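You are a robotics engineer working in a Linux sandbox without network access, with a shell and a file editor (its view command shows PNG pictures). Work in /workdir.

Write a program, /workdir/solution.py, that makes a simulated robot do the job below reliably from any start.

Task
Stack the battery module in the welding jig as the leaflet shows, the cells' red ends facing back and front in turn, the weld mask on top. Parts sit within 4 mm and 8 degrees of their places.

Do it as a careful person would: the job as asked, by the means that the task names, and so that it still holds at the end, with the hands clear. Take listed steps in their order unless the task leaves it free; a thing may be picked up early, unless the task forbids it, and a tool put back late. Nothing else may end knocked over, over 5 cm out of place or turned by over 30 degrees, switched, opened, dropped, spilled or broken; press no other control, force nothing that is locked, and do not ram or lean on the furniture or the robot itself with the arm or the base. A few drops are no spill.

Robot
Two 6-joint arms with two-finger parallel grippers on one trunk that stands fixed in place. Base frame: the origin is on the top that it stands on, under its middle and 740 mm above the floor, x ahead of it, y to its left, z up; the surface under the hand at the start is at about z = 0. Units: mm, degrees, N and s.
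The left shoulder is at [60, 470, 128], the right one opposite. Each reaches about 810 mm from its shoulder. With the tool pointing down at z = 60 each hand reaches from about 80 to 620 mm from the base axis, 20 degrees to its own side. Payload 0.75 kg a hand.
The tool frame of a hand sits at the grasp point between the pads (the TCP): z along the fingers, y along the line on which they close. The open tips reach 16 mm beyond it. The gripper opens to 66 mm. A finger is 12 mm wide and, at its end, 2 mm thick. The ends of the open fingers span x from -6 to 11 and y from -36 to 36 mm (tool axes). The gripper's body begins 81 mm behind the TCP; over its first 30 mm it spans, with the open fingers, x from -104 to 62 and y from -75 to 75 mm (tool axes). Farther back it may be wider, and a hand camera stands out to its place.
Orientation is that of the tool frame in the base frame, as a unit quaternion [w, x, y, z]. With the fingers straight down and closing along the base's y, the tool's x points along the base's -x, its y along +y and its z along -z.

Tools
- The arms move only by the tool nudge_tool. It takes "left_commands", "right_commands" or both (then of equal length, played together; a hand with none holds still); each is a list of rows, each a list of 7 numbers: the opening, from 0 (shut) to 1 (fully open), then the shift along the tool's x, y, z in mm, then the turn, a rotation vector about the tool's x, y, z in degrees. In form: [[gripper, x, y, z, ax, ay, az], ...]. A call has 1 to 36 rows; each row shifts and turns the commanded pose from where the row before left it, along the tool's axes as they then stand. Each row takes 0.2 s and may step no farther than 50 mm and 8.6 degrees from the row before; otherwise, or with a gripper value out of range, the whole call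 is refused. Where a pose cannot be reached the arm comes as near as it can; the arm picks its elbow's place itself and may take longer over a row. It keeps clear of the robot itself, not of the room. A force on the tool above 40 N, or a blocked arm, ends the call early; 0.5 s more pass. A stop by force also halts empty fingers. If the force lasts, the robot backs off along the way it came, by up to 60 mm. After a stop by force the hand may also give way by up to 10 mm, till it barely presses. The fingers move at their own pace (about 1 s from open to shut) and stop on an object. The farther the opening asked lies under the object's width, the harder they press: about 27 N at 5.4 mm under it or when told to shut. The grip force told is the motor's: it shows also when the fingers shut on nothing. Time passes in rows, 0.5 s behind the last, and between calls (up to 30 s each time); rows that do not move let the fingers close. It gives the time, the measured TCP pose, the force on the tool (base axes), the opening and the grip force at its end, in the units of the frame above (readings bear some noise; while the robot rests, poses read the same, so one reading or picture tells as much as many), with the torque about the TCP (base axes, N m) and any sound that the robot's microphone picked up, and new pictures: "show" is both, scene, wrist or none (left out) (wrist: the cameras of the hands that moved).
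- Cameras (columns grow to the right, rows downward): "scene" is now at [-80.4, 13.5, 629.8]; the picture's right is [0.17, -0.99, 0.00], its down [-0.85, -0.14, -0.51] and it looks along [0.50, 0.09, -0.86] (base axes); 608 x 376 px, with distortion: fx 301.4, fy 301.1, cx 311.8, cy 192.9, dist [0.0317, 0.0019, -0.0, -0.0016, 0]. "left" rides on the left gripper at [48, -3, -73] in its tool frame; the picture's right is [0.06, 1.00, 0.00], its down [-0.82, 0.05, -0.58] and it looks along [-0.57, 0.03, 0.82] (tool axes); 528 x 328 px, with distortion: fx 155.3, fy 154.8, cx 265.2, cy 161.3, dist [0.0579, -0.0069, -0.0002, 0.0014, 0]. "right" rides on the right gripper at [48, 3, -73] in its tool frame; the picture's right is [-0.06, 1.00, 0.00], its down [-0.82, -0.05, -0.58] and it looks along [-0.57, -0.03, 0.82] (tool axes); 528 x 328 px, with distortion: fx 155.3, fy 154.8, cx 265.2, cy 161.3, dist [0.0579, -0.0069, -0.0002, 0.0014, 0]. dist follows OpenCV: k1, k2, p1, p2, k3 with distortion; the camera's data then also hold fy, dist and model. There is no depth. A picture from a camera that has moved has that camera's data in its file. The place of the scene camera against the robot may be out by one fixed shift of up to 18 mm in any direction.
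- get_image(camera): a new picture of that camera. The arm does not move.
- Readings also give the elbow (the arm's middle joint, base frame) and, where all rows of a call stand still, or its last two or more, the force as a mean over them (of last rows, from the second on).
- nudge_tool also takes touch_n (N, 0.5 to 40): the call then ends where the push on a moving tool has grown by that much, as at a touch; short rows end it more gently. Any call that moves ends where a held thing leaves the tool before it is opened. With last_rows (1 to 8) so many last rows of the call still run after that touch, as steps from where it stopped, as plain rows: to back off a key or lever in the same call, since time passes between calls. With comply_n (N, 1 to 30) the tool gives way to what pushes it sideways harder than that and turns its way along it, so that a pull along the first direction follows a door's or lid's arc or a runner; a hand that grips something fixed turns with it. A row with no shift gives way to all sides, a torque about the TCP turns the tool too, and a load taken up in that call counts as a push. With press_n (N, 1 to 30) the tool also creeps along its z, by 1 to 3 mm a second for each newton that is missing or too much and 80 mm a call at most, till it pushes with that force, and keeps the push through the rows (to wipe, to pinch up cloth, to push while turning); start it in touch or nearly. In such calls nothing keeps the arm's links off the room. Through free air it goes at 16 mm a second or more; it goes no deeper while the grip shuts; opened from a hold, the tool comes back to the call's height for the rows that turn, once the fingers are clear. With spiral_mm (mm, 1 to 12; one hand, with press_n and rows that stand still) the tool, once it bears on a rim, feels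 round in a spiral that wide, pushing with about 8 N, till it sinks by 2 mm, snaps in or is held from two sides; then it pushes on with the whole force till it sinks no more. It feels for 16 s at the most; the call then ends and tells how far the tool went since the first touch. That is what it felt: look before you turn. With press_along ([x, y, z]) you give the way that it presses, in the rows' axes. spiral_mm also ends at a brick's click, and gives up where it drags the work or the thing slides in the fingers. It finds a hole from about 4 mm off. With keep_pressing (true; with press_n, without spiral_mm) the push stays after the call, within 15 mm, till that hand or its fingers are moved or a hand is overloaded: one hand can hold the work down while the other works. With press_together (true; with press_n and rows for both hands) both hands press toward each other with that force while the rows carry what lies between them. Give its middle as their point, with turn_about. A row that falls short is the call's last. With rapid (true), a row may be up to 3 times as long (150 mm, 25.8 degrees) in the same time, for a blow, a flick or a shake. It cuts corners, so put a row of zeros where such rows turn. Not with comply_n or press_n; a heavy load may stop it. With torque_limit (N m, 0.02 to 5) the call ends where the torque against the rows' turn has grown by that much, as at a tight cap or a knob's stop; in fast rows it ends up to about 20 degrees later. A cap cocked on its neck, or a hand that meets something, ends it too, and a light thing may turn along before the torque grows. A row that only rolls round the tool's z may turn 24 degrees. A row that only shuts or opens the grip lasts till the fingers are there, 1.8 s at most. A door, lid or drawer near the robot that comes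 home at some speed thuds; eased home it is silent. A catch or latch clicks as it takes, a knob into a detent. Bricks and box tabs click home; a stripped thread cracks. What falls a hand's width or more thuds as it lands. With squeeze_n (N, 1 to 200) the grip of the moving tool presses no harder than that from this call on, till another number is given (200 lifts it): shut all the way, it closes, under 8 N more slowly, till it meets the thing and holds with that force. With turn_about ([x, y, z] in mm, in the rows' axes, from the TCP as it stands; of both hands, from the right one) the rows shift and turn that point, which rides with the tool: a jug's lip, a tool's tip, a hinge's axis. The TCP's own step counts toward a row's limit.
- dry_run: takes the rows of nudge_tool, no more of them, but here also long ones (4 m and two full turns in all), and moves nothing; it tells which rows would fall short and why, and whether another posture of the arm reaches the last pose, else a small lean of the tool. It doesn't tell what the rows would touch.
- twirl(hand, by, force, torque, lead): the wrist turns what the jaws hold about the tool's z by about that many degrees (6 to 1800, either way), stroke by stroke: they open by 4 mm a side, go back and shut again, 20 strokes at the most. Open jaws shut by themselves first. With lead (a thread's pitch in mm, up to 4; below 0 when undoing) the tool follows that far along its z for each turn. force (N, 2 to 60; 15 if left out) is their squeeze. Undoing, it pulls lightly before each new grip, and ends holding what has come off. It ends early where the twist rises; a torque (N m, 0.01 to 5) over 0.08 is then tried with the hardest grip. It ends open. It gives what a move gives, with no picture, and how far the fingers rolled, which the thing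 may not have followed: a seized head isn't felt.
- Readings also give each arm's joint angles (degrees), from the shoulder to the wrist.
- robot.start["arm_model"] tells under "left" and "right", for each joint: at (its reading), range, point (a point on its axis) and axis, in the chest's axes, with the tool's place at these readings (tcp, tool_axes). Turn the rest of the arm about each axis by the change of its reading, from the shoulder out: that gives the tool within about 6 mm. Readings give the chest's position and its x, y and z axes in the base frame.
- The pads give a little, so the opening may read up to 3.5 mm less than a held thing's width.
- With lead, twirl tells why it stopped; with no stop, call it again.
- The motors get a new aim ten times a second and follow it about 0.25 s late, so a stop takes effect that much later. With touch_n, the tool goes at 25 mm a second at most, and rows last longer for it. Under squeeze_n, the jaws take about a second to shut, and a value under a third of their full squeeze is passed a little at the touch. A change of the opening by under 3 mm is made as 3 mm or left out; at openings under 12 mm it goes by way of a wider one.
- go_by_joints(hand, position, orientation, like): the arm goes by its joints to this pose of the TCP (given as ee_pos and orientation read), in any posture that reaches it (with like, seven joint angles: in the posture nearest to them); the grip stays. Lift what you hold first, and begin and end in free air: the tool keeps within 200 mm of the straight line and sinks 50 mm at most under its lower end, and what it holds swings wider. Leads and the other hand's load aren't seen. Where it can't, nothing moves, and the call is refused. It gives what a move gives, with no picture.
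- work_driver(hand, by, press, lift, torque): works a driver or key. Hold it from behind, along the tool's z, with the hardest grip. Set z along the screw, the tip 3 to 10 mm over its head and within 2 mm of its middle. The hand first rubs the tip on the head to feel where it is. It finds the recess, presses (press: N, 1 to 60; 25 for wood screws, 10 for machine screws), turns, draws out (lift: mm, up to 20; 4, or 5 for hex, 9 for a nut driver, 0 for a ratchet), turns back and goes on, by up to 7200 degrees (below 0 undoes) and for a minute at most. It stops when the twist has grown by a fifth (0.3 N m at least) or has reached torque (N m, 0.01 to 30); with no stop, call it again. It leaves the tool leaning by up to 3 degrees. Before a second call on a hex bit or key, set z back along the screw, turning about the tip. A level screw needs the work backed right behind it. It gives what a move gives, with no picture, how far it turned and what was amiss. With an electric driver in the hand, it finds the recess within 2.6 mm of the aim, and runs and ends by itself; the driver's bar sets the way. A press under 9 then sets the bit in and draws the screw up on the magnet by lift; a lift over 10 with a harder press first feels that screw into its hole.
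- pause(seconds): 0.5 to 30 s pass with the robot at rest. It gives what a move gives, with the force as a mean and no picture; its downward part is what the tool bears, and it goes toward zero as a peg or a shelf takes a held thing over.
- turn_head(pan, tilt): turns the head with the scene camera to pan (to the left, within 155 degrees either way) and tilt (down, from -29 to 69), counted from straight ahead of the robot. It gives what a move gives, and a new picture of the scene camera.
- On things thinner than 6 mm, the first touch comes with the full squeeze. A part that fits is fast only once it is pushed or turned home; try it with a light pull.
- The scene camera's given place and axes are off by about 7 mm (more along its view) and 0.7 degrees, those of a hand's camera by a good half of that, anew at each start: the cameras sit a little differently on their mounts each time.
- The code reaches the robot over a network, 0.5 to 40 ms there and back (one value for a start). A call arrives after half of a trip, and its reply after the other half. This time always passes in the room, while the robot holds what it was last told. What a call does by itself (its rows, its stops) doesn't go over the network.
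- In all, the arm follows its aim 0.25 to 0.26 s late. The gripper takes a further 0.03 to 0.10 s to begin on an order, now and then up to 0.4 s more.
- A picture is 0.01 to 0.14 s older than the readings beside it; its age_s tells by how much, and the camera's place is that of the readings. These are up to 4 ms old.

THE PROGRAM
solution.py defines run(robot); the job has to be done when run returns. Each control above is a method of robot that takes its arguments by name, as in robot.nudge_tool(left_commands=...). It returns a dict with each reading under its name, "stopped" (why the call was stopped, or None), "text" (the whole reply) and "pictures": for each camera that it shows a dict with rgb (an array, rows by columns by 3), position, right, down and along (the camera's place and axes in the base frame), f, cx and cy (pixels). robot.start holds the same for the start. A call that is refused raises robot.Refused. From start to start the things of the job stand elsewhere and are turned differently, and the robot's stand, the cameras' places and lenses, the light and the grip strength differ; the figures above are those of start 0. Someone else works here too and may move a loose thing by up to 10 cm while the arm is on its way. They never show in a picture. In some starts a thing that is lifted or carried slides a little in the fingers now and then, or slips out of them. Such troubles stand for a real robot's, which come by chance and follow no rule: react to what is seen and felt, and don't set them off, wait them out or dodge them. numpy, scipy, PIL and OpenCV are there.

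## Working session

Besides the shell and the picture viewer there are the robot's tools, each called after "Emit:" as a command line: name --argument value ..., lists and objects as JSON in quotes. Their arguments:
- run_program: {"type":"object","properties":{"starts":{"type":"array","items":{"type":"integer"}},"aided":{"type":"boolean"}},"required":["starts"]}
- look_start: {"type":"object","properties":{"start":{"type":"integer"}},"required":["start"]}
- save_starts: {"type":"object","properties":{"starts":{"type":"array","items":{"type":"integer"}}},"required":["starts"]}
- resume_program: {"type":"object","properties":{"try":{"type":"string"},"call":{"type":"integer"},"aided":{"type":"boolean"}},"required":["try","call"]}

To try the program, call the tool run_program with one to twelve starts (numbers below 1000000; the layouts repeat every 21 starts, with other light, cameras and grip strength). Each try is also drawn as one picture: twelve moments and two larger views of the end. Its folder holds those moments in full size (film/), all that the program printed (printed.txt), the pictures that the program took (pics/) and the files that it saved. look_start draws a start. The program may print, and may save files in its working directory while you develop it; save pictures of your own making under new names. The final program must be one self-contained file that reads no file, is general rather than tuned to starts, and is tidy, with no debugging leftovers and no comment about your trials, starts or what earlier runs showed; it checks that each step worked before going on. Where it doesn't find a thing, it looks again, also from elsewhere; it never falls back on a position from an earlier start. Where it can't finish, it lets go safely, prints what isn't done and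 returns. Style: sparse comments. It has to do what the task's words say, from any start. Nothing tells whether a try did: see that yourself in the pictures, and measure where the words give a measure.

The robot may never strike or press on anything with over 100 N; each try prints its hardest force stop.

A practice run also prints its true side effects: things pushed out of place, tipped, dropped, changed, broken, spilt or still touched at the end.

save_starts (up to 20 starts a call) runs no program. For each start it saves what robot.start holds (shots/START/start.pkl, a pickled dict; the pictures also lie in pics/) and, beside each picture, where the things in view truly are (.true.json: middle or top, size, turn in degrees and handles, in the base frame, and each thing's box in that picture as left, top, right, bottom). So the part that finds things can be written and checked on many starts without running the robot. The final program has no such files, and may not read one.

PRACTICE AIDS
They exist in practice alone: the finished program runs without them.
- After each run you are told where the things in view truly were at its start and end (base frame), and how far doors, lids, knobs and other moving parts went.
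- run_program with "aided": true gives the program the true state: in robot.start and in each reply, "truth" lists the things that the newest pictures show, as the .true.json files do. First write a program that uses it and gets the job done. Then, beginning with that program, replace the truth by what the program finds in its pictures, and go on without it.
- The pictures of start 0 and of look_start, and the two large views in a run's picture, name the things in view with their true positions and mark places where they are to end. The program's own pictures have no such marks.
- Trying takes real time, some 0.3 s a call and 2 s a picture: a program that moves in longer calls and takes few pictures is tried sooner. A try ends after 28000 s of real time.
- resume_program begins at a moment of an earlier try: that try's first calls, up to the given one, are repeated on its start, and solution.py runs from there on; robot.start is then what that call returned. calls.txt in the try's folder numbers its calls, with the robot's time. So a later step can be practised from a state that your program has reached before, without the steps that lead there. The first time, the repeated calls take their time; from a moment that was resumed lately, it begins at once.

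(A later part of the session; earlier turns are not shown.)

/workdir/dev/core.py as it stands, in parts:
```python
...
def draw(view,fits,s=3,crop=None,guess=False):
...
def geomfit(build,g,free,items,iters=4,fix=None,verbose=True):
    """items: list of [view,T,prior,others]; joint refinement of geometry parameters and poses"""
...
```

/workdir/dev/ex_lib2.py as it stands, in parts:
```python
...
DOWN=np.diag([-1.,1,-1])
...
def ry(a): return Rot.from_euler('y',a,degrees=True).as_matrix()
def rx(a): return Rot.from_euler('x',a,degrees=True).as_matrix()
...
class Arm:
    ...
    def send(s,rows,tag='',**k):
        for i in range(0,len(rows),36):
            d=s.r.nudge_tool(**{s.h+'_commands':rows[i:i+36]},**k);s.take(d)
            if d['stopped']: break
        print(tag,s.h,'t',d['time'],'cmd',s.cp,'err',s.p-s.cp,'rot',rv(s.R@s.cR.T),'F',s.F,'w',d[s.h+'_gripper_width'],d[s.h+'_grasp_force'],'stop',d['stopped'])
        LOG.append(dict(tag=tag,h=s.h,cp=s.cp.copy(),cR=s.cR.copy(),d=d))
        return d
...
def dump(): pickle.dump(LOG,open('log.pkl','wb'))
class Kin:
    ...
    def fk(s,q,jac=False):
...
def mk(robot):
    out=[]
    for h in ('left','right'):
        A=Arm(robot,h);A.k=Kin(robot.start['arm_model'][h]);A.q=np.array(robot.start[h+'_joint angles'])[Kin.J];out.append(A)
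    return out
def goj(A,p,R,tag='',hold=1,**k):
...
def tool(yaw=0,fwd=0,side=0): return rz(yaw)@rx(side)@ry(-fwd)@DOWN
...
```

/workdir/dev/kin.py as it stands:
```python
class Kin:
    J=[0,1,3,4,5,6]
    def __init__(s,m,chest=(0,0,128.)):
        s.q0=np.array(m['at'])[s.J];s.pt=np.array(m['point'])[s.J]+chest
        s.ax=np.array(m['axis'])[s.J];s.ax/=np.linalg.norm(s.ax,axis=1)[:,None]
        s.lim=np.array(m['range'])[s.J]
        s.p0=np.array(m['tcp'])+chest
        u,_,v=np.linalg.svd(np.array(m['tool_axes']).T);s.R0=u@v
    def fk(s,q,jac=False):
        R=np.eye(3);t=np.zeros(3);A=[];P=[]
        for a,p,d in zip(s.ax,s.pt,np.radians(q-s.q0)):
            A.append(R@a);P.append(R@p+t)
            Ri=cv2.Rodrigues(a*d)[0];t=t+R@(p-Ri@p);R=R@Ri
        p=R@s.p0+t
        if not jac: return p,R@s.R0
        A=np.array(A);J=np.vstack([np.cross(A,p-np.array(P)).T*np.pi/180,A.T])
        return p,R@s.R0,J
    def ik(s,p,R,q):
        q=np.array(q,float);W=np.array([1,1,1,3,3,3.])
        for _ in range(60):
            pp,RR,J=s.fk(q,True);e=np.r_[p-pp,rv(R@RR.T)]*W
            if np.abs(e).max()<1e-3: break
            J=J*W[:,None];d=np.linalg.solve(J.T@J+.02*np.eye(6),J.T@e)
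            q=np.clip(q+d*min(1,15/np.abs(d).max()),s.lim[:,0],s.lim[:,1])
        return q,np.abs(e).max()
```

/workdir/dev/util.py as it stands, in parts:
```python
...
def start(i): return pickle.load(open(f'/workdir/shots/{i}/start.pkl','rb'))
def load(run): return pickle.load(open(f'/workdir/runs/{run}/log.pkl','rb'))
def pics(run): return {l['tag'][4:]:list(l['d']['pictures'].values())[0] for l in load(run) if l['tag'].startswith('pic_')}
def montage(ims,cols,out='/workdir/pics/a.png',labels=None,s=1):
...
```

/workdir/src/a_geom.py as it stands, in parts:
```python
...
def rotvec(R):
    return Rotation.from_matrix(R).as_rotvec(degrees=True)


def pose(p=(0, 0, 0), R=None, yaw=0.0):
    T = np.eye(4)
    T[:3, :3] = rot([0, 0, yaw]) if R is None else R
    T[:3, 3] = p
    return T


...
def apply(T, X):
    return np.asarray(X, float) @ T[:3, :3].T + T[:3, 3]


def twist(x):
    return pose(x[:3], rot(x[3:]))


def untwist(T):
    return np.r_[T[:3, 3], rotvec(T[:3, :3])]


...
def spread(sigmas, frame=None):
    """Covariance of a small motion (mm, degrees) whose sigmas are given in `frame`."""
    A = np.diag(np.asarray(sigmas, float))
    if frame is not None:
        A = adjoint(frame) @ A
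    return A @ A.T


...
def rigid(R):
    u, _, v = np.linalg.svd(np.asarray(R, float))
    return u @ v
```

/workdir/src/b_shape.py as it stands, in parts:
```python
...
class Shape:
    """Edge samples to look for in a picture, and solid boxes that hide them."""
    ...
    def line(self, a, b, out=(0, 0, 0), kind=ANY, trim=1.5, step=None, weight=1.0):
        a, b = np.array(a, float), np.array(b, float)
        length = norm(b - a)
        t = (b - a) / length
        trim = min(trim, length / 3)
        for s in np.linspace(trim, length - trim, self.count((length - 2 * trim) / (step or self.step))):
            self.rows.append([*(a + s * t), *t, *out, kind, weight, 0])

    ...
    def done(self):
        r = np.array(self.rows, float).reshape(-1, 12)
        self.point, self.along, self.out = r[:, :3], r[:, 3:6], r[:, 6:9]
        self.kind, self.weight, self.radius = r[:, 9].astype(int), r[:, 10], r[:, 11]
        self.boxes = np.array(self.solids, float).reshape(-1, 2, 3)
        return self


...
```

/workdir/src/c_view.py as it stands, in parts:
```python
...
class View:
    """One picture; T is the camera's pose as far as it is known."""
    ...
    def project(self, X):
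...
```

View /workdir/pics/a.png

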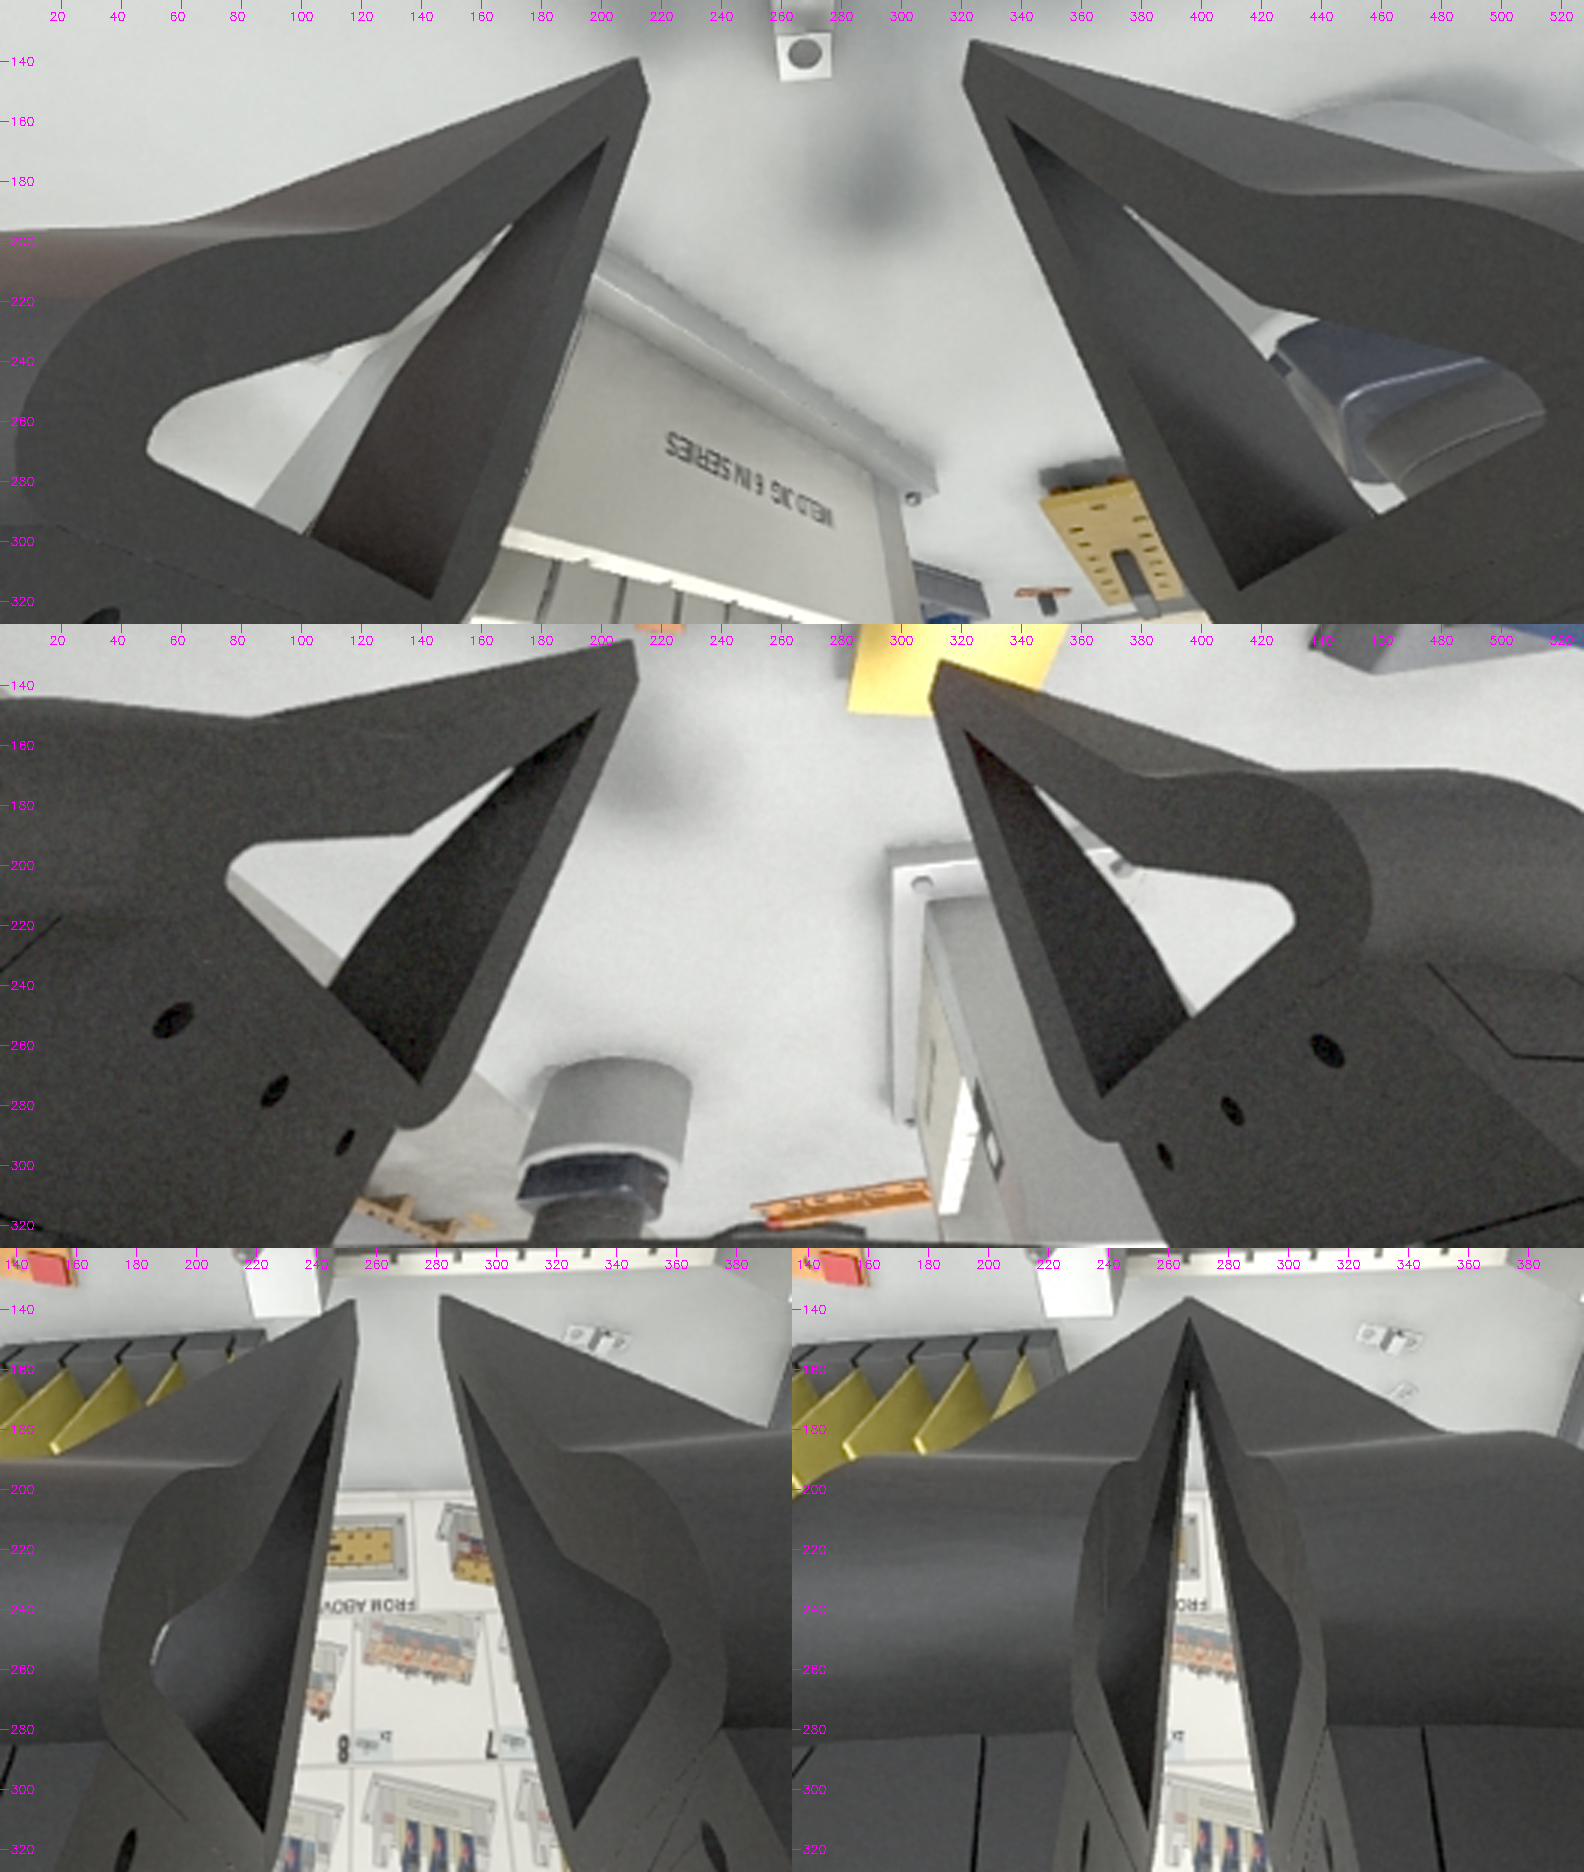

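```bash
cd /workdir/dev; cat > ba1.py <<'EOF'
from core import *
from scipy.optimize import least_squares
def q2R(q): return Rotation.from_quat([q[1],q[2],q[3],q[0]]).as_matrix()
def mount(h):
    Ts=[]
    for i in range(20):
        d=start(i);T=pose(d[h+'_ee_pos'],q2R(d[h+'_orientation']))
        Ts.append(inv(T)@View(d['pictures'][h]).T)
    M=np.mean(Ts,0);M[:3,:3]=rigid(M[:3,:3]);print(h,M[:3,3],rotvec(M[:3,:3]),np.std([untwist(inv(M)@T) for T in Ts],0));return M
if __name__=='__main__':
    M={h:mount(h) for h in('left','right')}
    v=View(pics('006_start10')['link0'])
    obs=[('right',65.9,0,0,0,"A 638 57 972 39;B 650 98 962 82;C 607 137 1008 119;D 431 600 1239 590;E 146 452 1546 410;K 225 210 1440 162;G 392 331 1262 303;H 190 395 1515 372"),
    ('left',66,0,0,624,"A 632 639 939 660;B 638 680 930 701;C 599 709 964 728;D 419 1086 1102 1098;E 226 878 1295 918;K 252 717 1282 771;G 410 833 1133 864;H 255 843 1270 885"),
    ('right',17,135,0,1248,"A 355 1299 441 1295;B 358 1343 440 1338;C 340 1380 459 1375;D 265 1835 573 1832;E 151 1665 670 1657;G 251 1568 569 1556"),
    ('right',0,135,792,1248,"K 945 1450 1430 1428")]
    N='ABCDEKGH'
    def res(x):
        X=dict(zip(N,x[12:].reshape(-1,3)));r=list(x[:12]/np.array([3,3,6,.4,.4,.4]*2))
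        for h,w,x0,X0,Y0,s in obs:
            C=M[h]@twist(x[:6] if h=='left' else x[6:12])
            for o in s.split(';'):
                n,*u=o.split();u=np.array(u,float).reshape(2,2);u=(u-[X0,Y0]+.5)/3-.5+[x0,120]
                P=np.array([(X[n]+[0,w/2,0])*[1,e,1] for e in(-1,1)])
                r+=list((v.project(apply(inv(C),P))-u).ravel()/(3 if n in 'KH' else .5))
        return np.array(r)
    s=least_squares(res,np.r_[np.zeros(12),np.tile([5,0,-10],8)]);print(s.fun.std(),s.x[:12].reshape(2,6));print(dict(zip(N,s.x[12:].reshape(-1,3).round(1).tolist())))
EOF
python3 ba1.py
```

```text
left [ 47.74  -2.97 -72.3 ] [-28.06 -26.44  83.62] [0.44 0.34 0.25 0.05 0.07 0.05]
right [ 47.81   2.71 -72.97] [-26.88 -28.51  90.24] [0.69 0.58 0.34 0.05 0.07 0.06]
0.895320098780287 [[ 1.55  3.48 -4.05  0.02  0.5  -0.12]
 [-2.01 -3.3   4.54 -0.04  0.39 -0.21]]
{'A': [6.9, 0.1, 17.5], 'B': [-3.3, 0.3, 18.0], 'C': [0.4, 1.9, -0.8], 'D': [-18.9, 7.1, -53.7], 'E': [16.6, 7.4, -53.5], 'K': [16.2, 23.9, -32.8], 'G': [8.3, 6.3, -41.3], 'H': [18.1, 6.3, -51.7]}
```

```bash
cd /workdir/dev; cat >> core.py <<'EOF'
def q2R(q): return Rotation.from_quat([q[1],q[2],q[3],q[0]]).as_matrix()
def tcp(d,h): return pose(d[h+'_ee_pos'],q2R(d[h+'_orientation']))
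EOF
cat > g_fing.py <<'EOF'
from core import *
M={}
for run in('005_start0','006_start10','004_start18'):
    for h in('left','right'):
        Ts=[inv(tcp(l['rd'],h))@View(l['d']['pictures'][h]).T for l in load(run) if 'rd' in l and h in l['d']['pictures']]
        if not Ts: continue
        m=np.mean(Ts,0);m[:3,:3]=rigid(m[:3,:3]);print(run,h,m[:3,3],rotvec(m[:3,:3]),np.std([untwist(inv(m)@T) for T in Ts],0));M.setdefault(h,m)
P=dict(a=(6.9,1.5,17.5),k=(16.2,23.9,-32.8),t=(6.9,0.1,17.7),b=(-3.3,.3,17.7),b1=(-3.5,.3,17.7),b2=(-22.5,7.1,-50),d=(-18.9,7.1,-53.7),e=(16.6,7.4,-53.5),g=(8.3,6.3,-41.3),h=(18.1,6.3,-51.7),c=(.4,1.9,-.8),g2=(8.3,6.3,-41.3))
g={k+'xyz'[i]:v[i] for k,v in P.items() for i in range(3)}
W=66
def fingers(g):
    s=Shape(2.0)
    for e in(-1,1):
        p={k:np.array([g[k+'x'],e*(g[k+'y']+W/2),g[k+'z']]) for k in P}
        def L(a,b,out,t0=0,t1=1,**k): s.line(p[a]+(p[b]-p[a])*t0,p[a]+(p[b]-p[a])*t1,out,DARK,**k)
        L('a','k',(1,0,0),0,.85)
        L('t','b',(0,0,1),step=1,trim=2)
        L('b1','b2',(-1,0,0),0,.9)
        L('d','e',(0,0,1),.62,.95,step=1)
        L('g','h',(-1,0,0),.1,.9,step=1)
        L('c','g2',(-1,0,0),.68,.97,step=1)
    return s.done()
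if __name__=='__main__':
    items=[];nm=[]
    for i in range(20):
        d=start(i)
        for h in M:
            v=View(d['pictures'][h]);T=inv(M[h]);items.append([v,T,spread([2.5,2.5,5,.35,.35,.35],M[h]),()]);nm.append(h)
    free='ax ay kx ky ty tz by bz b1x b1y b2x b2y dy dz ey ez gy gz hy hz cx cy g2x g2y'.split()
    g,fits=geomfit(fingers,g,free,items,2)
    for it,h in zip(items,nm): it[1]=inv(M[h])
    g,fits=geomfit(fingers,g,free,items,4)
    E=np.array([untwist(inv(M[h])@inv(f.T)) for h,f in zip(nm,fits)]);print(E.mean(0),E.std(0));print(E[:8]);print(np.sqrt(np.diag(fits[0].cov)))
    montage([draw(fits[i].view,[fits[i]],1.5,(0,110,528,218)) for i in (0,1,3,8,10,11,21,25)],2)
    print({k:round(float(v),2) for k,v in g.items()})
EOF
python3 g_fing.py
```

```text
005_start0 left [ 47.97  -3.3  -72.11] [-27.99 -26.36  83.65] [0.21 0.46 0.31 0.06 0.08 0.08]
006_start10 right [ 47.73   2.14 -73.  ] [-26.89 -28.45  90.19] [0.34 0.56 0.45 0.06 0.06 0.05]
004_start18 left [ 48.78  -2.29 -72.7 ] [-27.98 -26.43  83.62] [0.13 0.26 0.13 0.04 0.04 0.05]
004_start18 right [ 48.26   3.72 -73.58] [-26.77 -28.56  90.23] [0.19 0.17 0.13 0.05 0.06 0.04]
ax=6.25(0.54) ay=3.30(1.33) kx=16.43(0.52) ky=24.10(1.25) ty=0.14(0.62) tz=18.26(1.68) by=-0.24(0.63) bz=17.25(1.69) b1x=-3.51(1.29) b1y=-0.01(0.74) b2x=-19.17(2.14) b2y=3.27(1.27) dy=7.34(0.77) dz=-53.42(0.62) ey=7.92(0.66) ez=-53.35(0.59) gy=6.44(0.68) gz=-41.41(0.55) hy=7.17(0.70) hz=-51.79(0.55) cx=-1.17(1.00) cy=4.75(1.32) g2x=8.11(0.62) g2y=6.22(0.73)
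  scores [0.5  0.39 0.45 0.5  0.31 0.49 0.48 0.41 0.44 0.45 0.45 0.39 0.51 0.4  0.44 0.41 0.49 0.32 0.46 0.58 0.3  0.37 0.45 0.43 0.48 0.43 0.42 0.44 0.45 0.41 0.48 0.43 0.43 0.46 0.46 0.42 0.51 0.5  0.47
 0.46]
ax=6.48(0.51) ay=2.79(1.26) kx=16.59(0.49) ky=23.78(1.18) ty=-0.06(0.62) tz=17.78(1.66) by=-0.60(0.62) bz=16.42(1.65) b1x=-2.63(1.10) b1y=-0.36(0.59) b2x=-23.74(1.15) b2y=4.76(0.62) dy=6.99(0.75) dz=-53.61(0.61) ey=7.70(0.65) ez=-53.51(0.59) gy=6.40(0.70) gz=-41.39(0.55) hy=7.40(0.71) hz=-51.81(0.55) cx=-1.03(0.89) cy=4.55(1.13) g2x=8.28(0.59) g2y=6.04(0.67)
  scores [0.64 0.58 0.59 0.69 0.4  0.67 0.64 0.58 0.56 0.61 0.65 0.56 0.63 0.57 0.62 0.58 0.64 0.45 0.57 0.74 0.47 0.57 0.59 0.59 0.66 0.55 0.57 0.58 0.65 0.54 0.64 0.61 0.56 0.63 0.58 0.58 0.69 0.66 0.6
 0.63]
ax=6.79(0.51) ay=1.78(1.23) kx=16.70(0.49) ky=23.49(1.15) ty=-0.01(0.62) tz=17.93(1.64) by=-0.60(0.62) bz=16.41(1.64) b1x=-2.44(1.15) b1y=-0.41(0.60) b2x=-25.28(1.15) b2y=5.35(0.61) dy=7.04(0.74) dz=-53.62(0.60) ey=7.71(0.64) ez=-53.54(0.58) gy=6.18(0.70) gz=-41.32(0.55) hy=7.33(0.71) hz=-51.77(0.55) cx=-0.93(0.88) cy=4.49(1.12) g2x=8.42(0.57) g2y=5.90(0.65)
  scores [0.77 0.69 0.73 0.8  0.57 0.8  0.78 0.71 0.69 0.75 0.75 0.71 0.75 0.72 0.72 0.7  0.77 0.55 0.7  0.83 0.7  0.74 0.73 0.72 0.79 0.68 0.62 0.7  0.76 0.68 0.75 0.75 0.66 0.75 0.7  0.73 0.83 0.8  0.73
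 0.76]
ax=6.88(0.50) ay=1.51(1.22) kx=16.74(0.48) ky=23.42(1.14) ty=0.07(0.62) tz=18.15(1.64) by=-0.56(0.62) bz=16.51(1.63) b1x=-2.47(1.17) b1y=-0.38(0.61) b2x=-25.69(1.16) b2y=5.53(0.61) dy=7.01(0.73) dz=-53.66(0.60) ey=7.68(0.63) ez=-53.58(0.58) gy=6.15(0.70) gz=-41.30(0.55) hy=7.41(0.71) hz=-51.79(0.55) cx=-1.06(0.87) cy=4.68(1.10) g2x=8.42(0.57) g2y=5.93(0.64)
  scores [0.78 0.69 0.77 0.8  0.68 0.8  0.8  0.74 0.72 0.75 0.8  0.73 0.75 0.73 0.77 0.72 0.81 0.56 0.74 0.82 0.76 0.75 0.77 0.72 0.8  0.73 0.65 0.74 0.76 0.72 0.8  0.76 0.71 0.77 0.78 0.76 0.87 0.84 0.78
 0.8 ]
[ 0.9   1.64  3.06  0.03  0.05 -0.15] [2.18 2.34 3.63 0.3  0.25 0.23]
[[ 2.09  3.87 -3.89  0.03  0.39 -0.14]
 [ 4.24 -0.88  6.88  0.49  0.43  0.01]
 [ 1.32  3.11  3.99 -0.21 -0.21 -0.1 ]
 [ 3.38 -3.55  1.93 -0.16  0.06 -0.39]
 [ 2.94  1.2  12.49 -0.29 -0.29  0.09]
 [-0.06  0.76 -2.04  0.13  0.21 -0.25]
 [-0.34  2.6   0.1   0.2  -0.03  0.25]
 [ 4.66  0.15  2.68  0.09  0.16 -0.13]]
[0.06 0.04 0.04 0.12 0.1  0.11]
{'ax': 6.88, 'ay': 1.51, 'az': 17.5, 'kx': 16.74, 'ky': 23.42, 'kz': -32.8, 'tx': 6.9, 'ty': 0.07, 'tz': 18.15, 'bx': -3.3, 'by': -0.56, 'bz': 16.51, 'b1x': -2.47, 'b1y': -0.38, 'b1z': 17.7, 'b2x': -25.69, 'b2y': 5.53, 'b2z': -50.0, 'dx': -18.9, 'dy': 7.01, 'dz': -53.66, 'ex': 16.6, 'ey': 7.68, 'ez': -53.58, 'gx': 8.3, 'gy': 6.15, 'gz': -41.3, 'hx': 18.1, 'hy': 7.41, 'hz': -51.79, 'cx': -1.06, 'cy': 4.68, 'cz': -0.8, 'g2x': 8.42, 'g2y': 5.93, 'g2z': -41.3}
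```

View /workdir/pics/a.png

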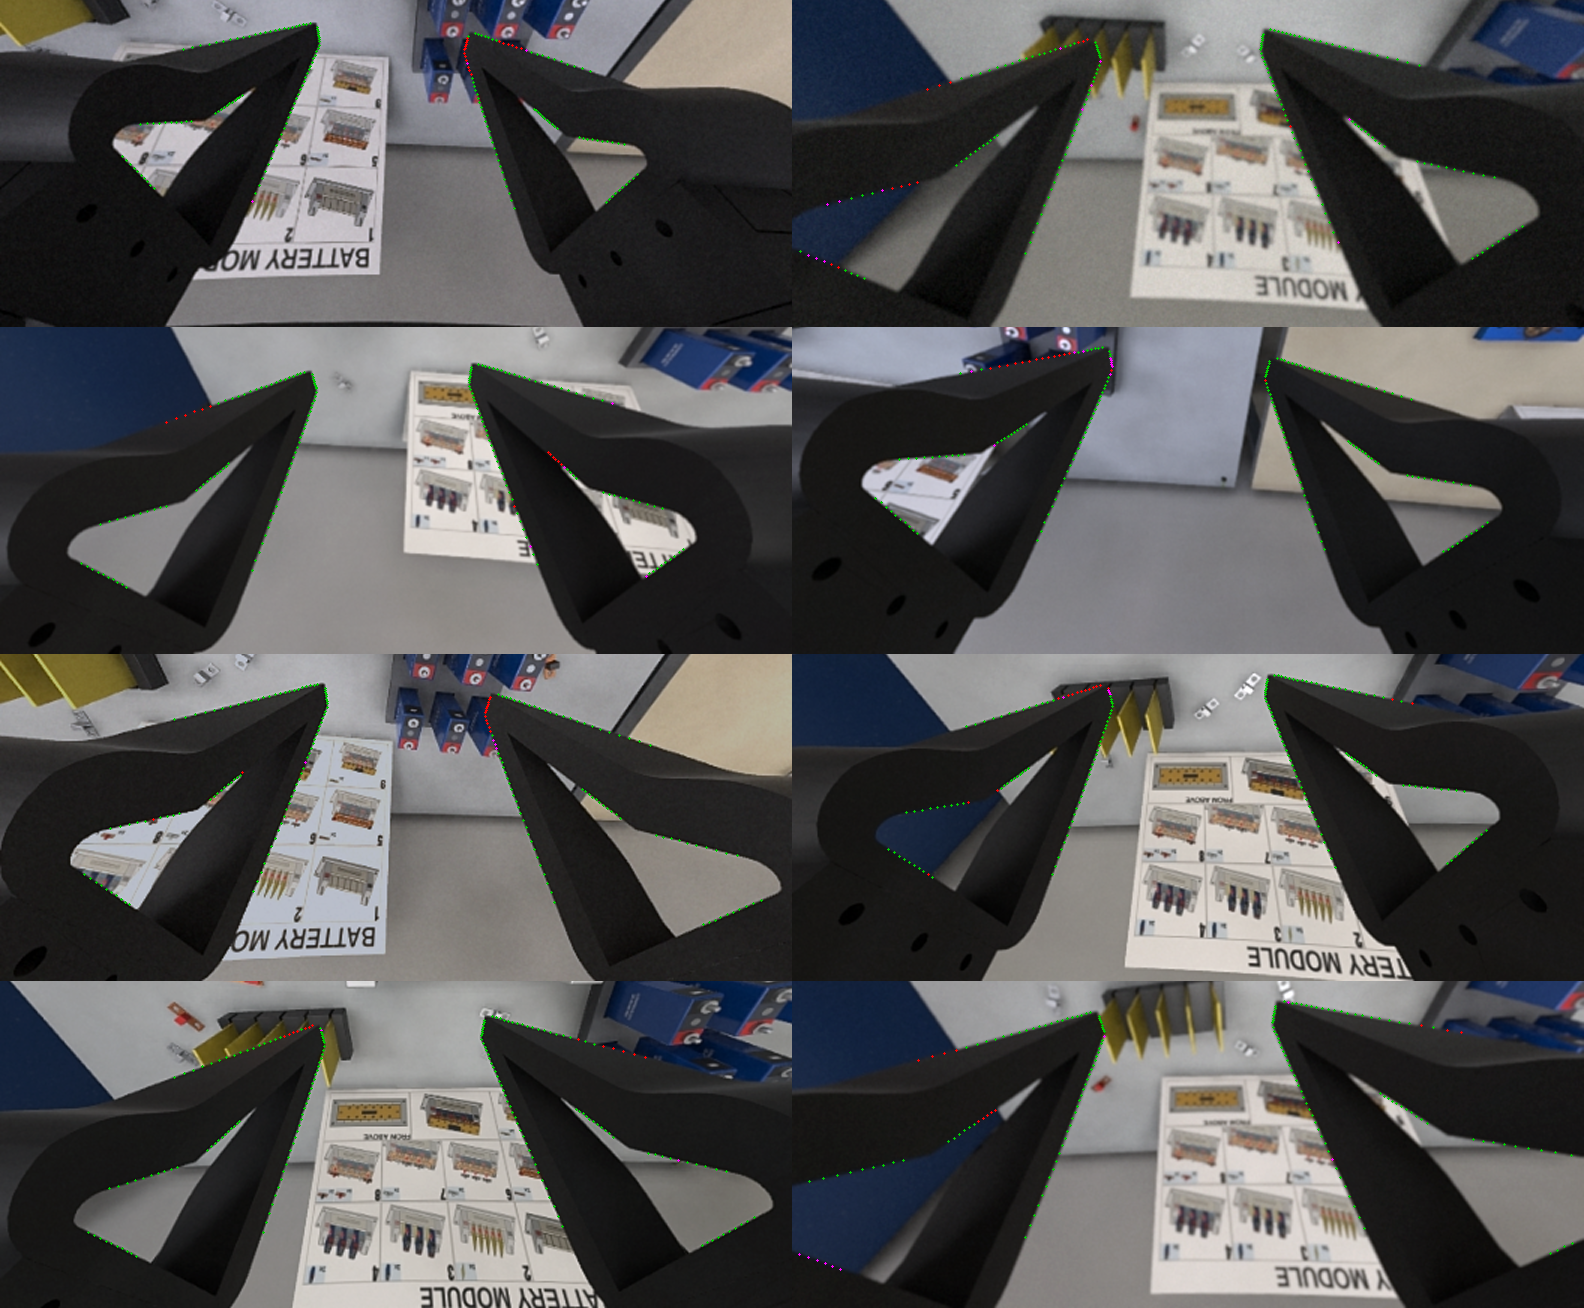

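```bash
cd /workdir/dev; cat >> core.py <<'EOF'
rv=rotvec
exec(open('/workdir/dev/kin.py').read())
EOF
python3 -c "
from core import *
for run,st,h in (('005_start0',0,'left'),('006_start10',10,'right')):
    k=Kin(start(st)['arm_model'][h]);prev=None
    for l in load(run):
        d=l['d']
        if l.get('h')!=h or 'time' not in d: continue
        q=np.array(d[h+'_joint angles'])[Kin.J];T=tcp(d,h)
        qr,_=k.ik(T[:3,3],T[:3,:3],q);qc,_=k.ik(l['cp'],l['cR'],q)
        if prev is not None: print(np.round(qc-prev).astype(int),qr-qc,np.round(qr-q,1))
        prev=qc
" | awk 'NR<16 || NR>40'
```

```text
[ 19  -8  10 -20  -5  21] [-0.11  1.17 -0.12 -0.53 -0.12 -0.31] [-0.  -0.   0.   0.   0.1 -0.1]
[-16  -6   5  16  -6 -62] [ 0.48  0.79 -0.25 -0.66 -0.03  0.76] [ 0.  -0.   0.  -0.  -0.1  0. ]
[-10   1  -1   9   1 -56] [ 0.57 -0.22  0.59 -0.67 -0.09  0.39] [-0.   0.  -0.   0.1  0.   0. ]
[ -3   7  -5   4   3 -33] [ 0.17 -0.32  0.65 -0.19 -0.18  0.02] [-0.   0.  -0.   0.1  0.  -0.1]
[ 4 -3  9 -9 -1 36] [-0.3   0.71 -0.3  -0.24  0.11 -0.42] [ 0.   0.   0.   0.  -0.1 -0. ]
[  1   1  -5   0   4 151] [-0.13 -0.17  0.48 -0.35  0.14 -0.25] [-0. -0.  0. -0.  0.  0.]
[ 12   6  -9 -10   6 -18] [ 0.08 -0.13  0.47 -0.33  0.1   0.61] [ 0.   0.  -0.1  0.   0.1 -0. ]
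[ -9   4  -5  10  -1 -39] [ 0.42 -0.05  0.23 -0.67  0.38  0.32] [ 0.1  0.  -0.1 -0.   0.   0. ]
[ -4   5   6   0 -11  -4] [ 0.19 -0.32 -0.45 -0.6   0.42  0.31] [ 0.  -0.  -0.  -0.1 -0.   0.1]
[ 0  2  5  0 -7  0] [ 0.17 -0.4  -0.35 -0.56  0.29  0.23] [ 0.  0. -0. -0. -0.  0.]
[ 1 -5  7  0 -3  1] [-0.4   0.83 -0.52 -0.57 -0.09 -0.19] [-0.1 -0.1  0.   0.1 -0.1 -0.1]
[  3  -2 -22   0  24   3] [-0.08  1.07  0.13 -0.54  0.33 -0.21] [-0.   0.1 -0.1  0.1  0.  -0. ]
[-11 -17  28   0 -11 -11] [ 0.38  0.75 -0.73 -0.45  0.35  0.33] [-0. -0.  0. -0. -0. -0.]
[  0  -1 -10   0  10   0] [ 0.27  0.8   0.35 -0.44 -0.03  0.15] [-0.   0.1 -0.1  0.   0.1  0. ]
[-39   3  10   0 -13 -39] [ 0.19 -0.   -0.7   0.35  0.15  0.13] [-0.  -0.1  0.   0.1 -0.1 -0. ]
[-4  7 -5  0 -2 -4] [ 0.02 -0.37  0.85  0.55  0.01 -0.09] [-0.  0.  0. -0. -0. -0.]
[-2  4 -6  0  2 -2] [ 0.11 -0.39  0.83  0.48 -0.04  0.04] [ 0.   0.   0.  -0.1  0.   0.1]
[ -2  -8   6   0   1 -59] [ 0.01  0.8  -0.3   0.67  0.1  -0.02] [-0.   0.  -0.1  0.   0.  -0. ]
[ -6  -3   4   0  -1 -39] [-0.1   0.46  0.31  0.85 -0.37  0.14] [-0.1  0.  -0.   0.   0.1 -0.1]
[ 41  11 -23   0  13 134] [-0.12 -0.65  1.07 -0.05 -0.58 -0.12] [-0.  0. -0. -0. -0.  0.]
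[ 2  7 -7  0  0  2] [-0.02 -0.47  0.71 -0.05 -0.13 -0.13] [-0.   0.1 -0.1 -0.   0.  -0.1]
[  0   0   0   0   0 -45] [-0.02 -0.33  0.43  0.08 -0.01  0.21] [ 0.  -0.1 -0.  -0.  -0.  -0. ]
[  0   0   0   0   0 -45] [ 0.02 -0.3   0.39 -0.04 -0.2   0.42] [ 0.  -0.  -0.  -0.1  0.   0. ]
[-2  2  6  0 -8 88] [ 0.37 -0.3  -0.71 -0.15  0.55 -0.18] [ 0.   0.1 -0.2 -0.   0.2  0. ]
[ 3  3  1  0 -4  3] [ 0.1  -0.36 -0.66 -0.28  0.53 -0.08] [ 0.   0.1 -0.1 -0.1  0.1  0.1]
[ -3 -11   7   0   4  -3] [ 0.35  0.86 -0.36 -0.21 -0.09  0.38] [ 0.  -0.   0.1 -0.1 -0.   0.1]
[  0   0 -11   0  11   0] [ 0.4   0.78  0.69 -0.21 -0.03  0.27] [ 0.1 -0.  -0.  -0.1 -0.  -0. ]
[0 0 0 0 0 0] [ 0.28  0.66  0.7  -0.05  0.02  0.28] [ 0.  -0.   0.1 -0.  -0.   0.1]
[0 0 0 0 0 0] [0.18 0.61 0.54 0.05 0.03 0.19] [-0.1 -0.1  0.1 -0.  -0.1  0. ]
[0 0 0 0 0 0] [ 0.17  0.45  0.44 -0.05 -0.27  0.17] [-0.1 -0.1  0.   0.1 -0.  -0. ]
[0 0 0 0 0 0] [ 0.18  0.42  0.44 -0.05 -0.25  0.17] [ 0.   0.   0.   0.1 -0.  -0. ]
[-21 -19  18   0   1 -21] [-0.23  0.18 -0.08  0.33 -0.25 -0.08] [ 0.1  0.1 -0.1 -0.   0.1  0.1]
[0 0 0 0 0 0] [-0.27  0.09 -0.02  0.5  -0.21 -0.11] [ 0.   0.  -0.  -0.1  0.   0. ]
[ 15  33 -60   0  27 -75] [-0.22 -0.18 -0.09  0.16  0.36  0.52] [ 0.   0.  -0.1  0.   0.1 -0.1]
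```

```bash
cd /workdir; cat dev/ex_lib2.py > solution.py; cat >> solution.py <<'EOF'
def qrows(A,qs):
    rows=[]
    for q in qs:
        p,R=A.k.fk(q);rows+=A.rows(p,R,45,8)
    return rows
def run(robot):
    L,R=mk(robot)
    goj(L,[300,350,300],DOWN)
    A=R
    goj(A,[251,-60,200],DOWN);q0=A.q.copy()
    one=np.array([1,-1,1,1,-1,1.])
    seq=list(np.arange(0,1.61,.2))+list(np.arange(1.4,-1.61,-.2))+list(np.arange(-1.4,1.61,.2))
    for s in seq:
        A.send(qrows(A,[q0+one*s]),'ramp',show='wrist')
    for i in range(6): A.send(qrows(A,[q0+one*seq[-1]]*5),'hold')
    rng=np.random.default_rng(0)
    D=np.array([.7,1.2,1.2,.9,.8,.8])*one
    for mode in range(4):
        for t in range(6):
            q=q0+rng.normal(0,1,6)
            if mode==0: am=[1,-.85,.7,-.55,.4,-.25,.1,0]
            if mode==1: am=np.repeat([1,-.85,.7,-.55,.4,-.25,.1,0],2)
            if mode==2: am=np.linspace(1.3,0,20)*(-1.)**np.arange(20)
            if mode==3: am=np.repeat(np.linspace(.8,.1,14)*(-1.)**np.arange(14),2).tolist()+[0]
            A.send(qrows(A,[q+a*D for a in am]),f'dith{mode}',show='wrist')
    for t in range(24):
        while True:
            p=np.array([251,-29,0])+rng.uniform([-60,-170,175],[40,50,270]);Rr=tool(rng.choice([0,0,90,-90,180,45,135]),0)
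            Rr=rx(rng.uniform(0,20))@ry(rng.uniform(-15,10))@Rr
            q,e=A.k.ik(p,Rr,q0)
            if e<.1 and q[2]>22 and abs(q[5])<170: break
        A.q=q0 if 0 else A.q
        qa=A.q.copy();n=int(np.abs(q-qa).max()/5)+2
        A.send(qrows(A,[qa+(q-qa)*i/n for i in range(1,n+1)]+[q]),'far');A.q=q
        A.send(qrows(A,[q]),'cal',show='wrist')
    dump()
EOF
sed -i 's/^    print(tag,s.h/    if 0: print(tag,s.h/; s/^        print(tag,s.h/        if 0: print(tag,s.h/' solution.py
```

```text
(no output)
```

Emit:
run_program --starts '[10,17]'

```text
start 10: the program ran to its end; ended at 281 s after 125 calls; force stops 0; side effects: none; picture: runs/007_start10/film.png
truly, at the start (base frame, mm): small battery cell middle [313.0, 336.0, 65.0], turned -81.0 degrees; small battery cell middle [323.0, 275.0, 65.0], turned -81.0 degrees; small battery cell middle [333.0, 214.0, 65.0], turned -81.0 degrees; small battery cell middle [415.0, 353.0, 65.0], turned -81.0 degrees; small battery cell middle [425.0, 292.0, 65.0], turned -81.0 degrees; small battery cell middle [435.0, 231.0, 65.0], turned -81.0 degrees; insulating plate middle [390.0, -200.0, 57.0], turned -87.0 degrees; insulating plate middle [392.0, -236.0, 57.0], turned -87.0 degrees; insulating plate middle [393.0, -272.0, 57.0], turned -87.0 degrees; insulating plate middle [395.0, -308.0, 57.0], turned -87.0 degrees; insulating plate middle [396.0, -343.0, 57.0], turned -87.0 degrees; link carrier middle [189.0, -308.0, 7.0], turned -10.0 degrees; cell link middle [364.0, 52.0, 8.0], turned -104.0 degrees; cell link middle [86.0, -169.0, 8.0], turned 58.0 degrees; cell link middle [426.0, 65.0, 8.0], turned -35.0 degrees; cell link middle [433.0, -464.0, 8.0], turned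 40.0 degrees
truly, at the end (base frame, mm): small battery cell middle [313.0, 336.0, 65.0], turned -81.0 degrees; small battery cell middle [323.0, 275.0, 65.0], turned -81.0 degrees; small battery cell middle [333.0, 214.0, 65.0], turned -81.0 degrees; small battery cell middle [415.0, 353.0, 65.0], turned -81.0 degrees; small battery cell middle [425.0, 292.0, 65.0], turned -81.0 degrees; small battery cell middle [435.0, 231.0, 65.0], turned -81.0 degrees; insulating plate middle [390.0, -200.0, 57.0], turned -87.0 degrees; insulating plate middle [392.0, -236.0, 57.0], turned -87.0 degrees; insulating plate middle [393.0, -272.0, 57.0], turned -87.0 degrees; insulating plate middle [395.0, -308.0, 57.0], turned -87.0 degrees; insulating plate middle [396.0, -343.0, 57.0], turned -87.0 degrees; link carrier middle [189.0, -308.0, 7.0], turned -10.0 degrees; cell link middle [364.0, 52.0, 8.0], turned -104.0 degrees; cell link middle [86.0, -169.0, 8.0], turned 58.0 degrees; cell link middle [426.0, 65.0, 8.0], turned -35.0 degrees; cell link middle [433.0, -464.0, 8.0], turned 40.0 degrees

start 17: the program ran to its end; ended at 281 s after 125 calls; force stops 0; side effects: none; picture: runs/007_start17/film.png
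truly, at the start (base frame, mm): small battery cell middle [309.0, 358.0, 65.0], turned -87.0 degrees; small battery cell middle [312.0, 296.0, 65.0], turned -87.0 degrees; small battery cell middle [316.0, 234.0, 65.0], turned -87.0 degrees; small battery cell middle [413.0, 363.0, 65.0], turned -87.0 degrees; small battery cell middle [416.0, 302.0, 65.0], turned -87.0 degrees; small battery cell middle [419.0, 240.0, 65.0], turned -87.0 degrees; insulating plate middle [383.0, -237.0, 57.0], turned -88.0 degrees; insulating plate middle [384.0, -273.0, 57.0], turned -88.0 degrees; insulating plate middle [385.0, -309.0, 57.0], turned -88.0 degrees; insulating plate middle [386.0, -345.0, 57.0], turned -88.0 degrees; insulating plate middle [387.0, -381.0, 57.0], turned -88.0 degrees; link carrier middle [89.0, -268.0, 7.0], turned -46.0 degrees; cell link middle [460.0, -472.0, 8.0], turned 109.0 degrees; cell link middle [267.0, -440.0, 8.0], turned 129.0 degrees; cell link middle [358.0, -111.0, 8.0], turned -173.0 degrees; cell link middle [434.0, -92.0, 8.0], turned -137.0 degrees
truly, at the end (base frame, mm): small battery cell middle [309.0, 358.0, 65.0], turned -87.0 degrees; small battery cell middle [312.0, 296.0, 65.0], turned -87.0 degrees; small battery cell middle [316.0, 234.0, 65.0], turned -87.0 degrees; small battery cell middle [413.0, 363.0, 65.0], turned -87.0 degrees; small battery cell middle [416.0, 302.0, 65.0], turned -87.0 degrees; small battery cell middle [419.0, 240.0, 65.0], turned -87.0 degrees; insulating plate middle [383.0, -237.0, 57.0], turned -88.0 degrees; insulating plate middle [384.0, -273.0, 57.0], turned -88.0 degrees; insulating plate middle [385.0, -309.0, 57.0], turned -88.0 degrees; insulating plate middle [386.0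, -345.0, 57.0], turned -88.0 degrees; insulating plate middle [387.0, -381.0, 57.0], turned -88.0 degrees; link carrier middle [89.0, -268.0, 7.0], turned -46.0 degrees; cell link middle [460.0, -472.0, 8.0], turned 109.0 degrees; cell link middle [267.0, -440.0, 8.0], turned 129.0 degrees; cell link middle [358.0, -111.0, 8.0], turned -173.0 degrees; cell link middle [434.0, -92.0, 8.0], turned -137.0 degrees
```

```bash
ls /workdir/runs
```

```text
002_start8
003_start0
004_start18
005_start0
006_start10
007_start10
007_start17
```

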